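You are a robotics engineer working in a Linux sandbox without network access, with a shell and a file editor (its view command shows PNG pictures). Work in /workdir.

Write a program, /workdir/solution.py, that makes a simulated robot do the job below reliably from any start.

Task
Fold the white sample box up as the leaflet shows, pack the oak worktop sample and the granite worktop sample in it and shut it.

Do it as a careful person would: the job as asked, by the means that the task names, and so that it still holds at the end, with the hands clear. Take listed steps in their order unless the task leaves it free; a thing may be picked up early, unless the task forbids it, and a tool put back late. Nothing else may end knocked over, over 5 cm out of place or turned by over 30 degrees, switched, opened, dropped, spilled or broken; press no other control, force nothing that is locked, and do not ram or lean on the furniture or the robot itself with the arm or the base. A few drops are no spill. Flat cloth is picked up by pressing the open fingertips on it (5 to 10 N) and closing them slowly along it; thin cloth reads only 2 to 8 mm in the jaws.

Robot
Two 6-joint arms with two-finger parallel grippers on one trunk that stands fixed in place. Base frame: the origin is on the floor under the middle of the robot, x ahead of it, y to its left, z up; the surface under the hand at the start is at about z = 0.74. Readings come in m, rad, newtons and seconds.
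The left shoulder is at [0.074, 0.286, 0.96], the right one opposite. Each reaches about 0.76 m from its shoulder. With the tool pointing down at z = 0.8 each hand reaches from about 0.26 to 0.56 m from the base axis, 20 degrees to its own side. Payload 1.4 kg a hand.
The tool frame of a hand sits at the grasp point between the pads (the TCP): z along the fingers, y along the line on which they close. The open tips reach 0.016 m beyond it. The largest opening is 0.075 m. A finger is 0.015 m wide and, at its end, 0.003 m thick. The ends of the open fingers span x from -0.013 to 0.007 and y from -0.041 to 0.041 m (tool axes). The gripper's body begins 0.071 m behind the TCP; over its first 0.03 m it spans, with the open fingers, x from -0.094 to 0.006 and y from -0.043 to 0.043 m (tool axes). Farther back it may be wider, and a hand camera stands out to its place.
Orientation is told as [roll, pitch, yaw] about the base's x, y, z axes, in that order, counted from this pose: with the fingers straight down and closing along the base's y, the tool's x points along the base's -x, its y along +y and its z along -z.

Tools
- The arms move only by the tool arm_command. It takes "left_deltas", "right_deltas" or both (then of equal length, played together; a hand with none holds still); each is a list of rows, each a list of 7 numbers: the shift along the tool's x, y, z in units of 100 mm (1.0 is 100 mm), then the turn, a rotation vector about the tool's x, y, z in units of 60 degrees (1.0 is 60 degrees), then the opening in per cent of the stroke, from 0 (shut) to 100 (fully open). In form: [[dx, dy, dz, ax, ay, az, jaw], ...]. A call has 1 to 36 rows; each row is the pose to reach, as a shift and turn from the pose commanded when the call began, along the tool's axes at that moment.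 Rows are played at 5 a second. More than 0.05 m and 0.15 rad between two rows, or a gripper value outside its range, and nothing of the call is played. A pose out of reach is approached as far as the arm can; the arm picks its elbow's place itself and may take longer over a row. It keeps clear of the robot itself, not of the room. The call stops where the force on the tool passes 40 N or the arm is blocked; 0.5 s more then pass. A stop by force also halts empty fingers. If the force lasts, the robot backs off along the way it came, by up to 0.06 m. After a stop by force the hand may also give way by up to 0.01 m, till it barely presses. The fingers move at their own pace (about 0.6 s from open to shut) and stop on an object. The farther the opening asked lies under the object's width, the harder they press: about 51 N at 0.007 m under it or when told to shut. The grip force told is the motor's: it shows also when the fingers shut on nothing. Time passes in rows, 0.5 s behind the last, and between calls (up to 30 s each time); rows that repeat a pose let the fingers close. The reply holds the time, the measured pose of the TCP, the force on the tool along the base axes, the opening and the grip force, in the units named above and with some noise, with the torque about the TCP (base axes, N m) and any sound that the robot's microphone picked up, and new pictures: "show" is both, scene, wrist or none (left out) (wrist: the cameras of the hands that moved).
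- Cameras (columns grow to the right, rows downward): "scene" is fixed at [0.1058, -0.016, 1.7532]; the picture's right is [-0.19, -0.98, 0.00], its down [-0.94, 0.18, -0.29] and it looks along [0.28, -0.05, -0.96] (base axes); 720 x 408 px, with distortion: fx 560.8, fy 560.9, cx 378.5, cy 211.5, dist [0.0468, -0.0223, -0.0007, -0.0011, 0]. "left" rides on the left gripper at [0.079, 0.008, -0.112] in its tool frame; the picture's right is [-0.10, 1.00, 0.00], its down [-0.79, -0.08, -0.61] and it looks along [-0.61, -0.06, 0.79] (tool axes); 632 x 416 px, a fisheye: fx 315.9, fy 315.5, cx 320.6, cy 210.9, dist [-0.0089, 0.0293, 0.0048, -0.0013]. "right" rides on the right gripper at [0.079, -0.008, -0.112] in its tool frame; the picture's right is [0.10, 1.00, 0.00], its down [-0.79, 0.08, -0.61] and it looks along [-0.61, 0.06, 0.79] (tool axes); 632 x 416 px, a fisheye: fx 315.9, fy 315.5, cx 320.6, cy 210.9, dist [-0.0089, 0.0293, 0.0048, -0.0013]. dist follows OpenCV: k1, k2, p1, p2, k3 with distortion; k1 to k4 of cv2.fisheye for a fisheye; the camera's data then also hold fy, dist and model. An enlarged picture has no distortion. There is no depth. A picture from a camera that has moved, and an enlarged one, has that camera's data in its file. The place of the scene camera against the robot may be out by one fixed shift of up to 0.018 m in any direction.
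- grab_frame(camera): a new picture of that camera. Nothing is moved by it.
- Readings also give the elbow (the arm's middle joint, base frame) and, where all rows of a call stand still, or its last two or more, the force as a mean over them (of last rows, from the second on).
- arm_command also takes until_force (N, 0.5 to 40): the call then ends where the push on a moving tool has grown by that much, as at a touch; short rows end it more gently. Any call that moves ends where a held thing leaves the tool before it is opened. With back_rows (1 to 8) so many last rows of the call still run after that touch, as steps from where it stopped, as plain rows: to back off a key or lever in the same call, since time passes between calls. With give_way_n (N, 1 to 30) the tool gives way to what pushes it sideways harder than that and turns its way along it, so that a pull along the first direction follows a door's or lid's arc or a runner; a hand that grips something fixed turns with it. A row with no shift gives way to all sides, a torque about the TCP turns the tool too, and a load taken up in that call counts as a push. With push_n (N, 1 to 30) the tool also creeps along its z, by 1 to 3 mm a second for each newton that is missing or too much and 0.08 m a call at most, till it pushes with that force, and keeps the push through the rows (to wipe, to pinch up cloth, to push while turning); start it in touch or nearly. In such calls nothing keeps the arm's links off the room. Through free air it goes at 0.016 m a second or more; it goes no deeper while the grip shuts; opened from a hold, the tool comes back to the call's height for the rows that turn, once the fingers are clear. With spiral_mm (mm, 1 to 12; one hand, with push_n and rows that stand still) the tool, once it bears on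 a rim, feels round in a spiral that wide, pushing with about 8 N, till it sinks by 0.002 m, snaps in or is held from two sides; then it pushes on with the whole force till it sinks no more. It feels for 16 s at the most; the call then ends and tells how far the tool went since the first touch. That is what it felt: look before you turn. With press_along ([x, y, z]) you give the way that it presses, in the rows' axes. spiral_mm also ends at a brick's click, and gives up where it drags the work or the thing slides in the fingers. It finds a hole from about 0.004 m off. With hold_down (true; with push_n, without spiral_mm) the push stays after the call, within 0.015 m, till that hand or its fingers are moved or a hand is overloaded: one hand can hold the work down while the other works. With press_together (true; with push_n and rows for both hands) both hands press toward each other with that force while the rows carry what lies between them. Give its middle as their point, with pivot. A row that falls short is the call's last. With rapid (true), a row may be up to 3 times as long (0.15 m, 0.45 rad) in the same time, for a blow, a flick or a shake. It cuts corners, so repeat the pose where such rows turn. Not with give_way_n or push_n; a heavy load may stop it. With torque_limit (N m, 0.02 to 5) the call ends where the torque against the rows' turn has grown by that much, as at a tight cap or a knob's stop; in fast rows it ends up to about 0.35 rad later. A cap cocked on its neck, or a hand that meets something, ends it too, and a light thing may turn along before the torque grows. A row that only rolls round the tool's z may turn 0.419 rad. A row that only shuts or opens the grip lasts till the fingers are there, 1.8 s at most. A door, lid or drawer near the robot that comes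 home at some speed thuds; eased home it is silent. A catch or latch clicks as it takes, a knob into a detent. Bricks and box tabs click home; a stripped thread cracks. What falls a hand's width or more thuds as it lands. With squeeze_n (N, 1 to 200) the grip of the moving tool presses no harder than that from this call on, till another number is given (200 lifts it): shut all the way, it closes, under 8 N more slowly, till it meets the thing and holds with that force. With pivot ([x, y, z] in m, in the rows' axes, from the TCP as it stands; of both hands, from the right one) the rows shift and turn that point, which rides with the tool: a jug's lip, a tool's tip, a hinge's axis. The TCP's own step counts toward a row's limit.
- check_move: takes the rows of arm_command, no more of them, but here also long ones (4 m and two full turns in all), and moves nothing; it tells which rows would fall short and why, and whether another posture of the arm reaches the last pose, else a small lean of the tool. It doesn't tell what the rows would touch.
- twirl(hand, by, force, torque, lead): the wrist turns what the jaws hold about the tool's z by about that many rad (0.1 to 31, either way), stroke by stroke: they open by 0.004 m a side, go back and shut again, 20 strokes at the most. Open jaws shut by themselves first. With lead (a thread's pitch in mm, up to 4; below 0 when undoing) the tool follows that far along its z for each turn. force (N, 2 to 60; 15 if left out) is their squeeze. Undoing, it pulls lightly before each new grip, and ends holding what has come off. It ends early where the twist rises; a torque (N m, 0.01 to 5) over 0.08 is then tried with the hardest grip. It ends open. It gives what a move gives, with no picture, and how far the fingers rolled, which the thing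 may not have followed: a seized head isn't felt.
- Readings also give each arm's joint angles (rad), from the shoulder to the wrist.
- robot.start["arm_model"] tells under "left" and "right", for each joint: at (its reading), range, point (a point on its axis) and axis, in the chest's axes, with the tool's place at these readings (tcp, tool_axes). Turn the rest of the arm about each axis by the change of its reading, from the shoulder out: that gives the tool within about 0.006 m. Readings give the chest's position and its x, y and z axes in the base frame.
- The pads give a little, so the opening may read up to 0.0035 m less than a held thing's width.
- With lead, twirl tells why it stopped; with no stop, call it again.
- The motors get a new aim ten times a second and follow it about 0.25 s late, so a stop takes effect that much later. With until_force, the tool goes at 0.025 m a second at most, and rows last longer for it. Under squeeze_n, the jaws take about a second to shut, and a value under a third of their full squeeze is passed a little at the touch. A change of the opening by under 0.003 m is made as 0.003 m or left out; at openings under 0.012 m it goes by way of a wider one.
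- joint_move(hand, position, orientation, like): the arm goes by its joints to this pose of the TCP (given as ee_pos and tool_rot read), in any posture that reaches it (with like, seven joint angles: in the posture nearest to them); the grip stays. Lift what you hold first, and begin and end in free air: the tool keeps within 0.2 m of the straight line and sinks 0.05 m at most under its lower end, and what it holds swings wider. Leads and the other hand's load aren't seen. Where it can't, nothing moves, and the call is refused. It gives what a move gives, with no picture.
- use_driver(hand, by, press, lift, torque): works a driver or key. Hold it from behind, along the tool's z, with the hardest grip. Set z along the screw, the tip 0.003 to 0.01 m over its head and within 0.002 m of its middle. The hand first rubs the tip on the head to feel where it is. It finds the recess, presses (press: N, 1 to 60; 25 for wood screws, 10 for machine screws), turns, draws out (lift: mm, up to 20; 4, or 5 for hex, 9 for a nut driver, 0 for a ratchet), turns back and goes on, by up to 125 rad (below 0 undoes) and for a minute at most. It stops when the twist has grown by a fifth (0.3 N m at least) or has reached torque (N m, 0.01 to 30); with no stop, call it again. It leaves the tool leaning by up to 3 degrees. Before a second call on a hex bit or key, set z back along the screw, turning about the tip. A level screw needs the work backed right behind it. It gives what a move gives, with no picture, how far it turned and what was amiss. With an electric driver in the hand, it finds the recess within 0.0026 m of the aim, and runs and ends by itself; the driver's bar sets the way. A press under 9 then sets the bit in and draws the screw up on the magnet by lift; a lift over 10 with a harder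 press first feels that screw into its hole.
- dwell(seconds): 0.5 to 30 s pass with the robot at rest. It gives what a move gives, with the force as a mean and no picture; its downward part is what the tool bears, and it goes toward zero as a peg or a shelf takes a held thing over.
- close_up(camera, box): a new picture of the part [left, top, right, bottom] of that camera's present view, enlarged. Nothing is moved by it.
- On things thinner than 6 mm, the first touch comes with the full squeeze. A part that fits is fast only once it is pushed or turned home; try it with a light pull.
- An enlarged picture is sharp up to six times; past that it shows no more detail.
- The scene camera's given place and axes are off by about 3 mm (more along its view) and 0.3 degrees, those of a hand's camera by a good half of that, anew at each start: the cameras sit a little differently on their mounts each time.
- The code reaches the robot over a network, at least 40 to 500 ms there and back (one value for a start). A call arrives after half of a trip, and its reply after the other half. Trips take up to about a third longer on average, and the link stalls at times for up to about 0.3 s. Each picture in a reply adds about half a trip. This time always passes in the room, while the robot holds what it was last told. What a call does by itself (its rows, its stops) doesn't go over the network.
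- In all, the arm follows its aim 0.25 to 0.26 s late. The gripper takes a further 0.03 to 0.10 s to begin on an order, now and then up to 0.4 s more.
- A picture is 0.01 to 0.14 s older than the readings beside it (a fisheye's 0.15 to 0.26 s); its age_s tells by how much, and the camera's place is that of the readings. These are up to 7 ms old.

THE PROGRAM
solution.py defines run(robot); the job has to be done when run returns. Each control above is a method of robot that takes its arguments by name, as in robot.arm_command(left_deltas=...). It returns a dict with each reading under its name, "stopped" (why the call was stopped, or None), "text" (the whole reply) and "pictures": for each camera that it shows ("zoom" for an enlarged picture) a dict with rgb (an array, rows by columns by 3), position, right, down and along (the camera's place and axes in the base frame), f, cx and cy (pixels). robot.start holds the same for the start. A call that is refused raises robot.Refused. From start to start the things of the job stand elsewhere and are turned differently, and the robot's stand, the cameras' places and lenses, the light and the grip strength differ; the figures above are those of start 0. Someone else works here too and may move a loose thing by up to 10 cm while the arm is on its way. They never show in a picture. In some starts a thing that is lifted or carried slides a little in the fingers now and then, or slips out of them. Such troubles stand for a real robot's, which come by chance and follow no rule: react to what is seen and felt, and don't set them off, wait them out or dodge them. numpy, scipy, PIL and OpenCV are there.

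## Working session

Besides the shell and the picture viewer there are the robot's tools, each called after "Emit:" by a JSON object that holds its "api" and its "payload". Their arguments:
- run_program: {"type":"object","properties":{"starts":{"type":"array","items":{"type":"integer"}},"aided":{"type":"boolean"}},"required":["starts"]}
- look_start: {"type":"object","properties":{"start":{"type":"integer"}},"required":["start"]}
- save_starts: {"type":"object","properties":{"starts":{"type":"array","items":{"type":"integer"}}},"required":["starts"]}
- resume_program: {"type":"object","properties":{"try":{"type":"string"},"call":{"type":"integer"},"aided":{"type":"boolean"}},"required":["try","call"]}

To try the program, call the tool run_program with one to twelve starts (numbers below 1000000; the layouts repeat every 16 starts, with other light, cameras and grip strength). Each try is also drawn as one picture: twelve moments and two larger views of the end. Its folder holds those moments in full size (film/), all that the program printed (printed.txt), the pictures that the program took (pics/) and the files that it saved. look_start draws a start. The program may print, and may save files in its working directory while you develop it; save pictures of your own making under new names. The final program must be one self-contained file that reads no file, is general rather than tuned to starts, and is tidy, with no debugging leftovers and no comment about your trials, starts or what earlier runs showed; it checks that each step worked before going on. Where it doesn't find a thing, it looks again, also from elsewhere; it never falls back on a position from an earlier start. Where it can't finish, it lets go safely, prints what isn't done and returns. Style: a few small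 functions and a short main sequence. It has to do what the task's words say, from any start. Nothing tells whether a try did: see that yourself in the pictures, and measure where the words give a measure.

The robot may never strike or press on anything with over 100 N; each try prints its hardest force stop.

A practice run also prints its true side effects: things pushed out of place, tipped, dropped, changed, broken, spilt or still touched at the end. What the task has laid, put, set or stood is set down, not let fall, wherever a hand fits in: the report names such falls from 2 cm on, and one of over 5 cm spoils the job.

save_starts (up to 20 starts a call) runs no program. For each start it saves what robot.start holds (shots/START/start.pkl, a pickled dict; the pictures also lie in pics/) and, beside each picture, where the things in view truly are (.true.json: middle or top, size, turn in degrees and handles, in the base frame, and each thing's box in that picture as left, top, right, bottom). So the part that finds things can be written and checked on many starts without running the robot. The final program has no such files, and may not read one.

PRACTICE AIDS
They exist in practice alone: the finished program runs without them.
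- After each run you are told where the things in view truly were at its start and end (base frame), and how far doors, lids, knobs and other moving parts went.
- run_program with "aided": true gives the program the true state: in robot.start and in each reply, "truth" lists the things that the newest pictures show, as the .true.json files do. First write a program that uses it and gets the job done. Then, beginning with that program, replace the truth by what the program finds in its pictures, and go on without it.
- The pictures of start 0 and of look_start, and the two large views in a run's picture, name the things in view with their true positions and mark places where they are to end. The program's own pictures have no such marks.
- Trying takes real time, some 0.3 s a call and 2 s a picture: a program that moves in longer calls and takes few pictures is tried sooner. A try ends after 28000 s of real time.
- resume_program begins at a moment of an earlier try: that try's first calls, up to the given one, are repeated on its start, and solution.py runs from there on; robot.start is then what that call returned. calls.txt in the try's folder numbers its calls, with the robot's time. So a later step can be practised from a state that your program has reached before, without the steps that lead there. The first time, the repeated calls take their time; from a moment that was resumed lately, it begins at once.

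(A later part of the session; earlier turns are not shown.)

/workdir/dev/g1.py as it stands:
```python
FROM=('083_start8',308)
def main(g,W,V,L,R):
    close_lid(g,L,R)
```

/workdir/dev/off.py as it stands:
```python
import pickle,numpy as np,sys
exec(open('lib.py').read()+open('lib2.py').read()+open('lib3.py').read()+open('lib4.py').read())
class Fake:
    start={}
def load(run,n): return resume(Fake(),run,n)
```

```bash
cd /workdir/dev; ls; wc lib*.py g1.py off.py; cat lib.py
```

```text
an1.py
an2.py
an3.py
an4.py
an5.py
base.py
cal
crop.py
e1.py
e2.py
e3.py
e4.py
e5.py
e6.py
e7.py
e8.py
e9.py
f1.py
f2.py
f3.py
f4.py
f5.py
fitcam.py
g1.py
geo.py
kin.py
lib.py
lib2.py
lib3.py
lib4.py
mk.sh
mont.py
off.py
t.py
top.py
  299   949 18071 lib.py
  142   535  9610 lib2.py
  118   328  7469 lib3.py
   78   214  5371 lib4.py
    3     4    66 g1.py
    5    12   197 off.py
  645  2042 40784 total
import cv2, numpy as np, pickle, os, json, re
from scipy.spatial.transform import Rotation as Rot
from scipy.ndimage import map_coordinates, gaussian_filter1d
from scipy.optimize import least_squares
np.set_printoptions(precision=1, suppress=True, linewidth=200)
DOWN = np.diag([-1.0, 1.0, -1.0]); TIP = 0.016; TABLE=0.74; D=np.radians
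def rv(v): return Rot.from_rotvec(v).as_matrix()
def logR(R): return Rot.from_matrix(R).as_rotvec()
def rpy2R(r): return Rot.from_euler('xyz', r).as_matrix() @ DOWN
def R2rpy(R): return Rot.from_matrix(R @ DOWN).as_euler('xyz')
def Rz(a): return rv([0,0,a])
def unit(v): v=np.array(v,float); return v/np.linalg.norm(v)
def frame(z, x):
    z=unit(z); x=unit(np.array(x,float)-z*(z@np.array(x,float))); return np.c_[x,np.cross(z,x),z]
SGN={'left':1,'right':-1}
R00=np.array([[0,0,1.],[0,1,0],[-1,0,0]])
LIM=np.array([[-2.5,2.5],[-1.536,2.059],[-1.536,1.483],[-1.536,1.536],[-1.536,1.536],[-2.059,2.059]])
KP=np.array([80,80,80,10,10,10.]); DB=np.array([4,11,11,6,6,7])*1e-3
def theta(h,q):
    s=SGN[h]; return np.array([-s*q[0],q[1],q[3]-np.pi/2,q[4],s*(q[5]-np.pi/2),-s*q[6]])
def qof(h,t):
    s=SGN[h]; return [float(v) for v in (-s*t[0],t[1],0,t[2]+np.pi/2,t[3],s*t[4]+np.pi/2,-s*t[5])]
def fk(h,t,pts=False):
    R=Rz(t[0]);p=np.array([0.06,0.3*SGN[h],0.96]);P=[p]
    for d,a in (([0.02,0,0],[0,t[1],0]),([0,0,0.264],[0,t[2],0]),([0.245,0,0.06],[0,t[3],0]),([0.074,0,0],[0,0,t[4]]),([0.035,0,0],[t[5],0,0])):
        p=p+R@d;R=R@rv(a);P.append(p)
    p=p+R@[0.1313,0,-0.044]
    return (p,R@R00,np.array(P)) if pts else (p,R@R00)
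def ik(h,p,R):
    w=p-0.044*R[:,0]-0.1663*R[:,2]-[0.06,0.3*SGN[h],0.96]
    t1=np.arctan2(w[1],w[0])
    a,t5,t6=Rot.from_matrix(Rz(-t1)@R@R00.T).as_euler('YZX')
    if a<-1.5: a+=2*np.pi
    r,z=np.hypot(w[0],w[1])-0.02-0.074*np.cos(a),w[2]+0.074*np.sin(a)
    L1,L2=0.264,np.hypot(0.245,0.06);c=(r*r+z*z-L1*L1-L2*L2)/(2*L1*L2)
    if abs(c)>1: return None
    e=np.arccos(c);t2=np.arctan2(r,z)-np.arctan2(L2*np.sin(e),L1+L2*c);t3=e-np.arctan2(0.245,0.06)
    return np.array([t1,t2,t3,a-t2-t3,t5,t6])
def margin(h,p,R):
    t=ik(h,p,R)
    return -1 if t is None else float(np.min(np.minimum(t-LIM[:,0],LIM[:,1]-t)))
def jac(h,t,pt=None):
    p,R,P=fk(h,t,True); pt=p if pt is None else pt
    Q=Rz(t[0]);y=Q[:,1];Q=Q@rv([0,t[1]+t[2]+t[3],0])
    ax=np.array([[0,0,1.],y,y,y,Q[:,2],R[:,2]])
    return np.vstack([np.cross(ax,pt-P).T,ax.T])
def project(c,P):
    d=np.asarray(P,float)-np.asarray(c['position'])
    x,y,z=d@np.asarray(c['right']),d@np.asarray(c['down']),d@np.asarray(c['along'])
    k=c.get('dist')
    if c.get('model')=='fisheye':
        r=np.hypot(x,y)+1e-12;t=np.arctan2(r,z);t2=t*t
        s=t*(1+t2*(k[0]+t2*(k[1]+t2*(k[2]+t2*k[3]))))/r
        a,b=x*s,y*s
    else:
        a,b=x/z,y/z
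        if k is not None:
            r2=a*a+b*b;s=1+r2*(k[0]+r2*(k[1]+r2*k[4]))
            a,b=a*s+2*k[2]*a*b+k[3]*(r2+2*a*a),b*s+k[2]*(r2+2*b*b)+2*k[3]*a*b
    return np.stack([a*c['f']+c['cx'],b*c.get('fy',c['f'])+c['cy']],-1)
HALF=np.array([(0,-181),(31,-181),(34,-184),(63,-184),(66,-181),(81.5,-181),(83.5,-127.5),(88.5,-127.5),(88.5,-80),(90,-80),(90,-134),(124,-134),(134.5,-114),(134.5,-74.5),(136.5,-74.5),(136.5,74.5),(134.5,74.5),(134.5,112),(124,131),(90,131),(90,80),(87.5,80),(87.5,127.5),(83,127.5),(83,133.5),(90,134.5),(100,141),(110,154),(124,178),(124,249),(83,264),(83,271.5),(78,271.5),(66,312),(0,312)])/1000
OUT=np.vstack([HALF,(HALF*[-1,1])[::-1]])
def outline_samples(step=0.004):
    P=[];N=[]
    for a,b in zip(OUT,np.roll(OUT,-1,0)):
        L=np.linalg.norm(b-a)
        if L<0.012 or (abs(abs(a[0])-0.089)<0.0018 and abs(a[0]-b[0])<1e-6): continue
        t=(b-a)/L
        for s in np.arange(0.003,L-0.002,step): P.append(a+t*s);N.append([t[1],-t[0]])
    return np.array(P),np.array(N)
SP,SN=outline_samples()
def moved(c,x,piv):
    Q=rv(x[3:6]);d=dict(c)
    d['position']=Q@(np.array(c['position'])-piv)+piv+x[:3]
    for k in('right','down','along'): d[k]=Q@np.array(c[k])
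    return d
def fitview(c,C,yaw,piv,x=None,ranges=(30,20,12,7,4,3,3)):
    img=cv2.GaussianBlur(c['rgb'][...,2].astype('f4'),(0,0),0.8)
    P=np.c_[SP,np.full(len(SP),0.0028)]@Rz(yaw).T+[C[0],C[1],TABLE];N=np.c_[SN,np.zeros(len(SP))]@Rz(yaw).T
    T=np.cross([0,0,1],N)
    x=np.zeros(6) if x is None else x.copy()
    H,W_=img.shape
    for rng in ranges:
        cm=moved(c,x,piv);uv=project(cm,P);t=project(cm,P+T*1e-3)-uv;t/=np.linalg.norm(t,axis=1)[:,None]
        n=np.c_[t[:,1],-t[:,0]];n*=np.sign(((project(cm,P+N*1e-3)-uv)*n).sum(1))[:,None]
        s=np.arange(-rng-4,rng+4.01,0.5);Q=uv[:,None]+n[:,None]*s[None,:,None]
        pr=map_coordinates(img,[Q[...,1],Q[...,0]],order=1,mode='nearest')
        gr=-gaussian_filter1d(pr,1.5,axis=1,order=1)*2
        inner=np.roll(pr,7,1);outer=np.roll(pr,-7,1)
        ok0=(uv[:,0]>3)&(uv[:,0]<W_-4)&(uv[:,1]>3)&(uv[:,1]<H-4)
        white=np.percentile(pr[ok0],80) if ok0.sum()>10 else 200
        gr[(inner<0.7*white)|(outer<0.22*white)]=0;gr[:,:8]=0;gr[:,-8:]=0
        k=gr.argmax(1).clip(1,len(s)-2);i=np.arange(len(k));g0=gr[i,k]
        d=s[k]+0.5*np.clip(0.5*(gr[i,k-1]-gr[i,k+1])/(gr[i,k-1]-2*g0+gr[i,k+1]-1e-9),-0.5,0.5)
        ok=ok0&(g0>0.04*white)
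        tgt=(uv*n).sum(1)+d
        f=lambda x:((project(moved(c,x,piv),P[ok])*n[ok]).sum(1)-tgt[ok])
        for it in range(5):
            r=f(x);J=np.stack([(f(x+e*1e-5)-r)/1e-5 for e in np.eye(6)],1)
            sc=max(0.5,rng/5);w=1/(1+(r/sc)**2)**(1 if rng>6 else 2)
            Pr=np.diag(1/np.array([0.02]*3+[0.1]*3)**2)*sc**2
            A=J.T@(J*w[:,None])+Pr;x=x-np.linalg.solve(A,J.T@(w*r)+Pr@x)
    return x,int((np.abs(r)<1).sum()),np.linalg.inv(A)
class Arm:
    def __init__(s,g,h):
        s.g,s.h=g,h; s.off=np.zeros(6); s.shift=np.zeros(3); s.cam=np.zeros(6)
        s.cmd=s.read()+(100.,); s.F=np.zeros(3); s.aim=None; s.sg=np.zeros(6)
    def read(s): return np.array(s.g.last[s.h+'_ee_pos']),rpy2R(s.g.last[s.h+'_tool_rot'])
    def joints(s):
        t=ik(s.h,*s.read())
        return theta(s.h,s.g.last[s.h+'_joint angles']) if t is None else t
    def pose(s):
        p,R=fk(s.h,s.joints()+s.off); return p+s.shift,R
    def solve(s,p,R):
        t=ik(s.h,p-s.shift,R)
        if t is None or (t-s.off<LIM[:,0]).any() or (t-s.off>LIM[:,1]).any(): raise ValueError(f'unreachable {s.h} {1e3*p} {None if t is None else np.degrees(t)}')
        return t-s.off
    def camera(s,c):
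        p0,R0=s.read();p,R=s.pose();Q=R@rv(s.cam[3:])@R0.T;d=dict(c)
        d['position']=p+R@(R0.T@(c['position']-p0)+s.cam[:3])
        for k in('right','down','along'): d[k]=Q@c[k]
        return d
    def rows(s,wps,f=(0,0,TIP),step=0.02,astep=0.1):
        f0=np.array(f,float);h=s.h
        tp=s.joints();pt,R0=s.aim or s.pose();p0=pt+R0@f0;j0=s.cmd[2];F0=s.F;rows=[];sg=s.sg
        for w in wps:
            p,R,j,F,n,f=(list(w)+[None]*6)[:6]
            p=p0 if p is None else np.array(p,float);R=R0 if R is None else R;j=j0 if j is None else j;f=f0 if f is None else np.array(f,float)
            F=np.zeros(3) if F is None else np.array(F,float);a=logR(R@R0.T)
            n=int(max(n or 1,np.ceil(np.linalg.norm(p-p0)/step-1e-6),np.ceil(np.linalg.norm(a)/astep-1e-6),np.ceil(np.linalg.norm(F-F0)/5)))
            for i in range(1,n+1):
                u=i/n;pi=p0+(p-p0)*u;Ri=rv(a*u)@R0;Fi=F0+(F-F0)*u;fi=f0+(f-f0)*u
                t=s.solve(pi-Ri@fi,Ri)
                d=t-tp;sg=np.where(np.abs(d)>3e-4,np.clip(d/0.002,-1,1),sg);tp=t
                q=fk(h,t)[0];dt=jac(h,t,q+Ri@fi)[:3].T@Fi/KP;dt*=min(1,0.185/(1e-9+np.linalg.norm(fk(h,t+dt)[0]-q)))
                rows.append(fk(h,t+DB*sg+dt)+(j0+(j-j0)*u,))
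            p0,R0,j0,F0,f0=p,R,j,F,f
        s.aim=(p0-R0@f0,R0);s.F=F0;s.sg=sg
        out=[];prev=s.cmd
        for r in rows:
            a=logR(r[1]@prev[1].T)
            n=int(max(1,np.ceil(np.linalg.norm(r[0]-prev[0])/0.048),np.ceil(np.linalg.norm(a)/0.145)))
            out+=[(prev[0]+(r[0]-prev[0])*i/n,rv(a*i/n)@prev[1],r[2]) for i in range(1,n+1)];prev=r
        return out
    def move(s,wps,f=(0,0,TIP),step=0.02,**kw): return s.g.play({s:s.rows(wps,f,step)},**kw)
    def jump(s,p,R,f=(0,0,TIP)):
        p=np.array(p,float)-R@np.array(f,float);t=s.solve(p,R);pc,Rc=fk(s.h,t)
        r=s.g.r.joint_move(hand=s.h,position=[float(x) for x in pc],orientation=[float(x) for x in R2rpy(Rc)],like=qof(s.h,t))
        s.cmd=(pc,Rc,s.cmd[2]);s.aim=(p,R);s.F=np.zeros(3);s.sg=np.zeros(6)
        return s.g.rec(r)
    def look(s): return s.camera(s.g.rec(s.g.r.grab_frame(camera=s.h))['pictures'][s.h])
    def rp(s,tag='',f=(0,0,TIP)):
        p,R=s.pose();g=s.g;q=g.B.T@(p+R@np.array(f)-g.C)*1e3
        e=np.degrees(logR(R@s.aim[1].T)) if s.aim else np.zeros(3)
        print(f"[{g.n}] {tag} {s.h[0].upper()} tip {q} F {g.B.T@g.last[s.h+'_force']} rot {g.B.T@e} o {g.last[s.h+'_opening']*1e3:.1f}")
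class Rig:
    def __init__(s,robot):
        s.r=robot;s.last=robot.start;s.n=0;s.log=[];s.sc=robot.start['pictures'].get('scene')
        s.L,s.R=Arm(s,'left'),Arm(s,'right');s.C=np.zeros(3);s.B=np.eye(3);s.mem={}
    def state(s): return pickle.dumps(([{k:v for k,v in vars(a).items() if k!='g'} for a in (s.L,s.R)],s.C,s.B,{k:v for k,v in s.last.items() if k not in('pictures','arm_model')},s.mem))
    def rec(s,r):
        s.n+=1
        if 'left_ee_pos' in r: s.last=r
        s.log.append(s.state());return r
    def mark(s): s.log[-1]=s.state()
    def play(s,paths,show='none',**kw):
        arms=(s.L,s.R);n=max(len(v) for v in paths.values());moving=list(paths);again=4
        todo=[[paths[a][min(i,len(paths[a])-1)] if a in paths else a.cmd for a in arms] for i in range(n)]
        while todo:
            rows=[];prev=[a.cmd for a in arms]
            for row in todo:
                W=[logR(q[1]@p[1].T) for p,q in zip(prev,row)]
                n=int(np.ceil(max(1,*[np.linalg.norm(q[0]-p[0])/0.048 for p,q in zip(prev,row)],*[np.linalg.norm(w)/0.145 for w in W])))
                rows+=[[(p[0]+(q[0]-p[0])*i/n,rv(w*i/n)@p[1],q[2]) for p,q,w in zip(prev,row,W)] for i in range(1,n+1)];prev=row
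            now,todo=rows[:36],rows[36:];arg={}
            for k,a in enumerate(arms):
                p0,R0,_=a.cmd
                if a in moving: arg[a.h+'_deltas']=[[*map(float,R0.T@(p-p0)*10),*map(float,logR(R0.T@R)/(np.pi/3)),float(j)] for p,R,j in (r[k] for r in now)]
            r=s.r.arm_command(show='none' if todo else show,**arg,**kw);s.last=r;why=r['stopped']
            for k,a in enumerate(arms): a.cmd=a.read()+(now[-1][k][2],) if why else now[-1][k]
            if why: print('STOPPED',why[:70])
            if re.search('click|sound|heard|thud',r['text'],re.I): print('SOUND',[l[:150] for l in r['text'].split('\n') if re.search('click|sound|heard|thud',l,re.I)],[(k,r[k]) for k in r if 'sound' in k])
            if 'out of reach' in r['text']: print([l[:170] for l in r['text'].split('\n') if 'out of reach' in l])
            if why and 'left the tool' in why and again:
                again-=1;todo=rows[max(0,int(re.search(r'row (\d+)',why)[1])-2):];moving=arms;kw={}
            elif why or 'out of reach' in r['text']:
                todo=[]
                for a in arms if why else moving: a.cmd=a.read()+(a.cmd[2],);a.aim=None;a.F=np.zeros(3)
            s.rec(r)
        return r
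    def W(s,x,y,z): return s.C+s.B@np.array([x,y,z])*1e-3
    def V(s,x,y,z): return s.B@np.array([x,y,z],float)
    def zoom(s,P,half=0.12):
        c=s.sc;u,v=project(c,P);w=half/((np.array(P)-c['position'])@c['along'])*c['f'];H,W=c['rgb'].shape[:2]
        return s.rec(s.r.close_up(camera='scene',box=[int(max(0,u-w*1.75)),int(max(0,v-w)),int(min(W-1,u+w*1.75)),int(min(H-1,v+w))]))
    def save(s): pickle.dump((s.log,s.sc),open('log.pkl','wb'))
def resume(robot,run,n):
    log,sc=pickle.load(open(f'/workdir/runs/{run}/log.pkl','rb'))
    robot.start.setdefault('pictures',{})
    arms,C,B,last,mem=pickle.loads(log[n-1])
    st=robot.start;robot.start=dict(last,pictures={});g=Rig(robot);robot.start=st
    g.log=log[:n];g.n=n;g.sc=sc;g.C,g.B,g.mem=C,B,mem
    for a,d in zip((g.L,g.R),arms): vars(a).update(d)
    return g
def tr(r):
    T=r['truth'] if isinstance(r['truth'],list) else r['truth']['things']
    return {t['name'].replace('white sample box','box').replace('box ',''):t for t in T}
ABBR=lambda k:''.join(w[0] for w in k.split()) if ' ' in k else k
def show(g,tag='',cam='scene',upd=False):
    r=g.rec(g.r.grab_frame(camera=cam));T=tr(r);b=T.get('box');s=''
    if b:
        yaw=b['yaw'];y0=np.degrees(np.arctan2(g.B[1,0],g.B[0,0]));dy=(yaw-y0+90)%180-90
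        s=f"box {1e3*g.B.T@(np.array(b['centre'])-g.C)} dyaw {dy:.0f} tilt {b['tilt']}"
        if upd: g.C=np.r_[b['centre'][:2],TABLE];g.B=Rz(D(y0+dy));g.mark()
    print(f'[{g.n}]',tag,s,' '.join(f"{ABBR(k)}={t['now']}" for k,t in T.items() if 'now' in t and abs(t['now'])>0.6))
    return T
def true_box(g):
    T=tr(g.r.start);g.C=np.r_[T['box']['centre'][:2],TABLE]
    k=[t for n,t in T.items() if n=='lid' or n=='back wall' or n=='lid flap'][0];d=np.array(k['centre'])-g.C
    y=np.degrees(np.arctan2(d[1],d[0]))-90;y0=T['box']['yaw'];g.B=Rz(D(y0+180*np.round((y-y0)/180)))
def calibrate(g,a):
    yaw=np.arctan2(g.B[1,0],g.B[0,0]);views=[]
    base=np.array([0.06,0.3*SGN[a.h],0]);mid=g.W(0,60,0);az=np.arctan2(*(mid-base)[1::-1]);A=Rz(az);x=None
    for roll,out,side,dx,dz in ((0,.1,0,-.05,.16),(-1.3,.3,.3,-.04,.12),(-.7,.7,-.3,-.02,.09),(0,.3,.5,-.1,.08),(.7,.7,.3,-.02,.14),(1.3,.2,-.4,-.05,.1),(0,0,-.3,-.12,.09)):
        R=A@frame([out,side,-1],[-np.cos(roll),-np.sin(roll),0]);p=mid+A@[dx,0,dz]
        p[0]=max(p[0],0.28)
        for k in range(20):
            if margin(a.h,p,R)<0.12: p=p-A[:,0]*0.01
        try: a.jump(p,R,(0,0,0))
        except (g.r.Refused,ValueError): print('refused',roll);continue
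        a.move([(None,None,None,None,1)])
        c=a.look();p,R=a.pose();t=a.joints()
        x,n,S=fitview(c,g.C,yaw,p)
        if n>80: views.append((t,moved(c,x,p)['position'],rv(x[3:])@R@rv(a.cam[3:]),p+x[:3],S,R.T@(c['position']-p)-a.cam[:3]));solve_cal(a,views)
        print(a.h,n,x[:3]*1e3,np.degrees(x[3:]))
    r=solve_cal(a,views);print('off',np.degrees(a.off),'shift',a.shift*1e3,'cam',a.cam[:3]*1e3,np.degrees(a.cam[3:]),'res',r)
def solve_cal(a,views):
    def res(k,raw=False):
        out=[]
        for t,cpos,Qm,pp,S,cp in views:
            p,R=fk(a.h,t+k[:6]);pos=p+k[6:9]+R@(cp+k[9:12]);Q=R@rv(k[12:15])
            e=np.r_[pos-cpos,logR(Q@Qm.T)]
            e[:3]+=np.cross(e[3:],pp-cpos)
            out.append(e if raw else np.linalg.cholesky(np.linalg.inv(S+np.diag([1e-3]*3+[3e-3]*3)**2)).T@e)
        return np.array(out) if raw else np.r_[np.concatenate(out),k/np.array([0.035]*6+[0.002]*3+[0.002]*3+[0.003]*3)]
    k=least_squares(res,np.r_[a.off,a.shift,a.cam],x_scale=0.01).x
    a.off,a.shift,a.cam=k[:6],k[6:9],k[9:];a.aim=None
    e=res(k,True);return np.r_[e[:,:3].std(0)*1e3,np.degrees(e[:,3:].std(0))]

UP=np.array([0,0,1.])
def pinch(g,a,H,u,d,top,be,flip,L=50,sq=14,pr=25,th=0,end=None):
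    ax=np.cross(u,UP)
    Rt=lambda ph: rv(ax*D(ph))@rv(u*D(be))@frame(-UP,flip*ax)
    sy=np.sign(Rt(0)[:,1]@u);fx=0 if be==0 else 0.006*np.sign(-Rt(0)[2,0])
    fi=lambda o:np.array([fx,-sy*(o/2+0.0015),TIP])
    P=H-u*d*1e-3+UP*0.003;Fz=-UP*pr;ph0=-2.3 if th==0 else 0
    if np.linalg.norm(a.pose()[0]-P)>0.12: a.jump(P+UP*0.04,Rt(ph0),fi(0.075))
    a.move([(P+UP*0.01,Rt(ph0),100,None,3),(P+UP*0.01,),(P-UP*0.005,None,100,None,3),(None,),(P,None,100,Fz*0.6,3)],fi(0.075));a.rp('down',fi(0.075))
    o=min(0.075,(d+L*np.cos(D(th)))*1e-3)
    a.move([(P,None,0,Fz,1),(P,None,0,Fz,5,fi(o))],fi(0.075),squeeze_n=sq);a.rp('squeeze',fi(g.last[a.h+'_opening']))
    o=g.last[a.h+'_opening'];o2=o-0.005 if end is None else end*1e-3
    a.move([(P,Rt(top),0,Fz,5,fi(o2)),(P,None,0,Fz,2)],fi(o));o=g.last[a.h+'_opening'];a.rp(top,fi(o));show(g,cam=a.h)
    a.move([(P,None,100,Fz*0.4,4,fi(0.075)),(P+UP*0.015,None,100,None,2),(P+UP*0.03+u*0.0,Rt(0),100,None,2)],fi(o))
    return show(g,'free',cam=a.h,upd=True)
def touch(a,P,R,force,jaw,f=(0,0,TIP),high=0.05):
    if np.linalg.norm(a.pose()[0]-P)>0.1 or np.linalg.norm(logR(a.pose()[1]@R.T))>0.5: a.jump(P+UP*high,R,f)
    a.move([(P+UP*0.012,R,jaw,None,3),(None,),(P-UP*0.005,None,None,None,3),(None,),(P,None,None,-UP*force,3)],f)
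def lift(a,dz=0.06,f=(0,0,TIP)):
    p,R=a.pose();a.aim=(p,R);p=p+R@np.array(f,float);a.move([(p,None,None,None,3),(p+UP*dz,)],f)
def sweep(a,H,u,n,L,h,face,th0,th1,R,f,k=0.32,rest=None,ds=18,pre=2.0,dbg=None,t=0.0015,back=True):
    """turn a panel (hinge H, flat along u, turning towards n) with the finger point f"""
    U=lambda s:u*np.cos(D(s))+n*np.sin(D(s));N=lambda s:U(s+90);f=np.array(f,float)
    rest=th0 if rest is None else rest;A=lambda s:np.c_[N(s),U(s),np.cross(u,n)]
    def force(s,bias):
        r=L-h*np.clip((s-face+20)/25,0,1)
        return A(s)@(bias+[k*D(s-max(rest,0.6*(s-10)))/r,-pre*np.clip((80-s)/30,0,1),0])
    spot=lambda s:H+U(s)*L-U(max(s,face))*h-N(s)*t
    S=np.arange(th0-20,th1+25,0.5);PS=np.array([spot(s) for s in S]);now=th0;bias=np.zeros(3)
    for i in range(18):
        aim=min(now+ds,th1)
        a.move([(spot(s)+force(s,bias)*FLEX,R,None,force(s,bias)) for s in np.linspace(now,aim,4)[1:]],f)
        p,Q=a.pose();p=p+Q@f-force(aim,bias)*FLEX;now=S[np.argmin(np.linalg.norm(PS-p,axis=1))]
        J=jac(a.h,a.joints(),p)[:3];e=spot(aim)-p
        if dbg: print(f'   aim {aim:.0f} now {now:.0f} F {A(aim).T@force(aim,bias)} e {A(aim).T@e*1e3}',end=' ');dbg()
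        if now>th1-3: break
        db=A(aim).T@(np.linalg.solve((J/KP)@J.T,e))*0.6;db*=min(1,2.5/np.linalg.norm(db))
        if now<face-20: db[1]=0
        bias=np.clip(bias*[1,0.7,0.7]+db,-6,6)
    if back:
        back=0.6*(now-10)-12
        a.move([(spot(s),R,None,force(max(s,back+12),0)*0.5) for s in np.linspace(now,back,6)[1:]],f)
    return now
FLEX=0.0004
def run(robot):
    import traceback
    g=resume(robot,*FROM) if FROM else Rig(robot)
    try: main(g,g.W,g.V,g.L,g.R)
    except Exception: print(traceback.format_exc(limit=-2)[-500:])
    g.save()
```

```bash
cd /workdir/dev; cat lib2.py; cat off.py
```

```text
def rect(x0,x1,y0,y1): return [(x0,y0),(x1,y0),(x1,y1),(x0,y1)]
def mirror(P): return P+[(-x,y) for x,y in P[::-1]]
PANELS={'floor':(None,0,(0,0),rect(-86.4,86.4,-76.5,76.7)),
 'front':('floor',76.5,(0,-1),rect(-88.5,88.5,-125.5,-76.5)),'top':('front',125.5,(0,-1),rect(-83.5,83.5,-132.3,-125.5)),
 'inner':('top',132.3,(0,-1),mirror([(31,-181),(34,-184),(63,-184),(66,-181),(81.5,-181),(83.5,-132.3)])),
 'back':('floor',76.7,(0,1),rect(-87.5,87.5,76.7,125.7)),'lid':('back',125.7,(0,1),rect(-83,83,125.7,268.7)),
 'flap':('lid',268.7,(0,1),mirror([(78,268.7),(78,271.5),(66,312)]))}
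for s_,n_ in((-1,'l'),(1,'r')):
    sx=lambda P:[(s_*x,y) for x,y in P]
    PANELS[n_+'s']=('floor',86.4,(s_,0),sx(rect(86.4,136.5,-74.5,74.5)))
    PANELS[n_+'fe']=(n_+'s',73.3,(0,-1),sx([(90,-73.3),(90,-134),(124,-134),(134.5,-114),(134.5,-73.3)]))
    PANELS[n_+'be']=(n_+'s',73.3,(0,1),sx([(90,73.3),(134.5,73.3),(134.5,112),(124,131),(90,131)]))
    PANELS[n_+'w']=('lid',82.1,(s_,0),sx([(82.1,133.5),(90,134.5),(100,141),(110,154),(124,178),(124,249),(82.1,264)]))
NAMES={'left side':'ls','right side':'rs','left front ear':'lfe','right front ear':'rfe','left back ear':'lbe','right back ear':'rbe','front wall':'front','wall top':'top','inner wall':'inner','back wall':'back','lid':'lid','lid flap':'flap','left lid wing':'lw','right lid wing':'rw'}
MID=0.0014
def panel(g,name,ang=None):
    ang=g.mem.setdefault('ang',{}) if ang is None else ang
    par,dist,u,_=PANELS[name]
    if par is None: return g.B,g.C+UP*MID
    R,p=panel(g,par,ang);u=np.r_[u,0.];h=u*dist*1e-3;Q=rv(np.cross(u,UP)*D(ang.get(name,0)))
    return R@Q,p+R@(h-Q@h)
def rim(P,step=8):
    P=np.array(P,float);return np.vstack([np.linspace(a,b,int(np.linalg.norm(b-a)/step)+1,endpoint=False) for a,b in zip(P,np.roll(P,-1,0))])*1e-3
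RIMS={k:np.c_[rim(v[3]),np.zeros(len(rim(v[3])))] for k,v in PANELS.items()}
def cloud(g,**ang):
    ang=dict(g.mem.setdefault('ang',{}),**ang);out=[]
    for k in PANELS:
        R,p=panel(g,k,ang);out.append(RIMS[k]@R.T+p)
    P=np.vstack(out);return P[P[:,2]>TABLE+0.006]
HAND=np.array([[-94,-43,-101,6,43,-71],[-85,-62,-145,0,62,-101],[55,-24,-145,103,24,-100],[-80,-38,-240,-8,38,-145]])*1e-3
CORN=np.array([[b[3*i],b[1+3*j],b[2+3*k]] for b in HAND for i in(0,1) for j in(0,1) for k in(0,1)])
FING=np.vstack([HAND,np.array([[-15,-43,-25,7,43,16],[-45,-50,-71,7,50,-25]])*1e-3])
def clearance(g,p,R,pts,HAND=HAND):
    c=CORN@R.T+p;m=c[:,2].min()-TABLE
    m=min(m,np.maximum(c[:,0]-0.165,c[:,2]-0.9).min(),(g.mem.get('foot',9)+0.25*(c[:,2]-TABLE)-c[:,0]).min())
    if len(pts):
        q=((pts-p)@R)[:,None];m=min(m,np.maximum(HAND[:,:3]-q,q-HAND[:,3:]).max(2).min())
    return m
BALLS=np.array([[-5,0,0,20],[-20,0,-40,35],[-15,0,-100,45],[-70,0,-100,45],[-44,0,-130,58],[-44,0,-190,45],[79,0,-115,32],[30,0,-120,30]])*1e-3
def balls(h,t):
    p,R,P=fk(h,t,True)
    return np.vstack([np.c_[BALLS[:,:3]@R.T+p,BALLS[:,3]],np.c_[np.linspace(P[3],P[2],6),np.full(6,0.042)],np.r_[P[4]+0.06*jac(h,t)[3:,4],0.04]])
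def body(a):
    t=ik(a.h,*a.cmd[:2]);return np.vstack([balls(a.h,x) for x in (a.joints(),t) if x is not None])
def apart(A,B): return (np.linalg.norm(A[:,None,:3]-B[:,:3],axis=2)-A[:,None,3]-B[:,3]).min()
def rate(g,a,poses,busy=None):
    m=c=9
    for p,R,pts in poses:
        t=ik(a.h,p-a.shift,R)
        if t is None: return -9,-9
        t=t-a.off;m=min(m,np.minimum(t-LIM[:,0],LIM[:,1]-t).min(),(t[2]+1.33)*0.4)
        if m<0: return m,-9
        c=min(c,clearance(g,p,R,pts))
        if busy is not None: c=min(c,apart(balls(a.h,t),busy)*0.6)
    return m,c
def strength(a,p,R):
    t=ik(a.h,p,R)
    if t is None: return 0
    J=jac(a.h,t)[:3];return 0.185/np.linalg.norm((J/KP)@J[2])
def best(g,options,tag='',busy=None):
    top=None;busy={a.h:body(other(a)) if busy is None else None if busy is False else busy for a in (g.L,g.R)}
    for a,key,cost,poses in options:
        if top is not None and 2-cost<top[0]: continue
        m,c=rate(g,a,poses,busy[a.h]);s=min(m/0.25,1)+min(c/0.02,1)-cost-(9 if m<0.05 or c<0.002 else 0)
        if top is None or s>top[0]: top=(s,a,key,m,c)
    if top[0]<0.5: print(f' plan {tag} {top[1].h} {top[2]} m {top[3]:.2f} c {top[4]*1e3:.0f}')
    if top[0]<-5: raise ValueError('no plan '+tag)
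    return top[1],top[2]
def go(a,p,R,f=(0,0,TIP),jaw=None):
    g=a.g;p=np.array(p,float)-R@np.array(f,float);t1=a.solve(p,R);t0=a.joints();pts=cloud(g);jaw=a.cmd[2] if jaw is None else jaw
    U=np.linspace(0,1,int(np.abs(t1-t0).max()/0.1)+3)[1:];low=min(p[2],a.pose()[0][2],0.87)-0.01;top=None;busy=body(other(a))
    for bump in (0,0.1,0.2,0.35,0.5):
        T=[np.clip(t0+(t1-t0)*u-np.sin(np.pi*u)*bump*np.array([0,1,0,-0.5,0,0]),LIM[:,0]+0.03,LIM[:,1]-0.03) for u in U]
        P=[fk(a.h,t+a.off) for t in T];c=sum(min(clearance(g,q,Q,pts,FING),0.02,q[2]-low+0.02,apart(balls(a.h,t),busy)) for (q,Q),t in zip(P,T))
        if top is None or c>top[0]+0.004: top=(c,T)
    rows=[];prev=a.cmd
    for t in top[1]:
        r=fk(a.h,t);w=logR(r[1]@prev[1].T);n=int(max(1,np.ceil(np.linalg.norm(r[0]-prev[0])/0.048),np.ceil(np.linalg.norm(w)/0.145)))
        rows+=[(prev[0]+(r[0]-prev[0])*i/n,rv(w*i/n)@prev[1],jaw) for i in range(1,n+1)];prev=r
    a.aim=(p,R);a.F=np.zeros(3);a.sg=np.zeros(6)
    g.play({a:rows},squeeze_n=200)
    if np.abs(a.joints()-t1).max()>D(1.6): print(' resync',np.degrees(a.joints()-t1));a.jump(p,R,(0,0,0))
def park(a):
    s=SGN[a.h];p=np.array([0.27,0.36*s,0.97])
    if np.linalg.norm(a.pose()[0]-p)>0.04: go(a,p,DOWN,(0,0,0))
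def other(a): return a.g.L if a.h=='right' else a.g.R
def see(g,tag='',cam='scene',quiet=False):
    r=g.rec(g.r.grab_frame(camera=cam));T=tr(r);b=T.get('box');s='';ang=g.mem.setdefault('ang',{})
    if b:
        y0=np.degrees(np.arctan2(g.B[1,0],g.B[0,0]));dy=(b['yaw']-y0+90)%180-90
        s=f"moved {1e3*g.B.T@(np.array(b['centre'])-g.C)} {dy:.0f}"+(f" tilt {b['tilt']}" if b['tilt'] else '')
        if not quiet: g.C=np.r_[b['centre'][:2],TABLE];g.B=Rz(D(y0+dy))
    new={NAMES[k]:t['now'] for k,t in T.items() if k in NAMES}
    print(f'[{g.n}]',tag,s,' '.join(f'{k}={v:.1f}' for k,v in new.items() if abs(v-ang.get(k,0))>1))
    if not quiet: ang.update(new);g.mark()
    return T
def bend(name,t): return {'top':t/2,'inner':t/2} if name=='top' else {name:t}
def angle(g,name): return sum(g.mem['ang'].get(k,0) for k in bend(name,0))
def ratchet(g,name,L,goal,along,base=None,ph1=35,dmax=52,dbg=False,hold=3,ph0=-3.5,sq=9,fb=15,fl=2.5):
    """one stroke of a fold with one finger standing on the panel's flat parent"""
    par,dist,u2,_=PANELS[name];u=g.V(*u2,0);ax=np.cross(u,UP);th0=angle(g,name)
    flat=th0<6;d=min(dmax,70-L*np.cos(D(th0)));s0=L*np.sin(D(th0))+1.5
    reach=(s0+d*np.sin(D(ph1)))/L;last=reach>1.15
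    th1=goal if last else min(goal,ph1+np.degrees(np.arcsin(min(reach,1))))
    gap=lambda th,ph:min(75,d*np.cos(D(ph))+L*np.cos(D(th-ph))+1.5)
    thm=min(th1,ph1+90);path=[(th0+(thm-th0)*k,ph1*k) for k in np.linspace(0,1,8)]
    if not last: path=[(min(th1,ph+np.degrees(np.arcsin(min(1,(s0+d*np.sin(D(ph)))/L)))),ph) for _,ph in path]
    path=[(th,ph,gap(th,ph)) for th,ph in path];r=d*np.sin(D(ph1))
    for t in np.linspace(thm,th1,int((th1-thm)/7)+2)[1:]:
        x,z=d+r*np.cos(D(t))+1.4*np.sin(D(t)),r*np.sin(D(t))-1.4*np.cos(D(t))-1.4
        path.append((t,np.degrees(np.arctan2(z,x)),np.hypot(x,z)) if t>ph1+90 else path[-1])
    def setup(y,be,flip):
        Rt=lambda ph:rv(ax*D(ph))@rv(u*D(be))@frame(-UP,flip*ax)
        sy=np.sign(Rt(0)[:,1]@u);fx=-0.003+0.008*np.clip(-Rt(0)[2,0]*8,-1,1)
        return g.C+u*(dist-d)*1e-3+g.V(*np.abs(u2[::-1]),0)*y*1e-3+UP*0.003,Rt,lambda o:np.array([fx,-sy*(o*5e-4+0.001),TIP])
    clouds=[cloud(g,**bend(name,t)) for t in (th0,path[3][0],thm,th1)]
    def options():
        for y in along:
            for be in (0,-10,10,-20,20,-30,30):
                for flip in (1,-1):
                    P,Rt,fi=setup(y,be,flip);hov=UP*0.065
                    poses=[(P+h-Rt(ph)@fi(o),Rt(ph),c) for h,ph,o,c in ((hov,0,75,clouds[0]),(0,0,75,clouds[0]),(0,*path[3][1:],clouds[1]),(0,*path[7][1:],clouds[2]),(0,*path[-1][1:],clouds[3]),(UP*0.03,ph1,75,clouds[0]))]
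                    for a in (g.L,g.R): yield a,(y,be,flip),max(0,22-strength(a,*poses[3][:2]))/10+abs(be)/60+abs(y-np.mean(along))/400+0.15*(g.mem.get('used')!=(a.h,flip)),poses
    a,key=best(g,options(),f'{name} d {d:.0f} to {th1:.0f}',False);P,Rt,fi=setup(*key);g.mem['used']=(a.h,key[2])
    park(other(a));f=fi(75);Fz=-UP*22;lat=-u*(fl if flat else 2)
    go(a,P+UP*0.065,Rt(ph0*flat),f,100)
    a.move([(P+UP*0.008,),(None,),(P-UP*0.005,None,None,None,3),(None,),(P,None,None,Fz*0.6,3)],f)
    if dbg: a.rp(f'down want {g.B.T@(P-g.C)*1e3}',f)
    jaw=lambda o:float(np.clip(o/0.75,0,100));bias=0 if last else fb if flat else 8
    o=gap(th0,0)
    wps=[(P,None,None,Fz,2),(P,None,jaw(o-bias),Fz+lat,1,fi(o)),(P,Rt(0.5*flat),None,Fz+lat,8 if flat else 1,fi(o))]
    for th,ph,o in path[1:]: wps.append((P,Rt(ph),jaw(o-bias),Fz+lat*(1+(th>110)),1,fi(o)))
    wps+=[(P,None,None,Fz+lat,hold if th1>100 else 2,fi(o)),(P,Rt(ph1),jaw(path[7][2]),Fz,3,fi(path[7][2])),(P,None,100,Fz*0.6,4,f),(P,None,100,Fz*0.3,2,f),(P,None,100,None,2,f),(P+UP*0.06,None,None,None,2,f)]
    for w in ((wps[:3],wps[3:6],wps[6:10],wps[10:]) if dbg>1 else (wps,)):
        g.play({a:a.rows(w,f)},squeeze_n=24 if last else sq if flat else 9);f=w[-1][5]
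        if dbg>1: a.rp('',f);see(g,cam=a.h,quiet=True)
    see(g,'free')
def crease(g,name,L,rest,goal,along,**kw):
    for i in range(6):
        if angle(g,name)>rest: return
        ratchet(g,name,L,goal,along,**kw)
import pickle,numpy as np,sys
exec(open('lib.py').read()+open('lib2.py').read()+open('lib3.py').read()+open('lib4.py').read())
class Fake:
    start={}
def load(run,n): return resume(Fake(),run,n)
```

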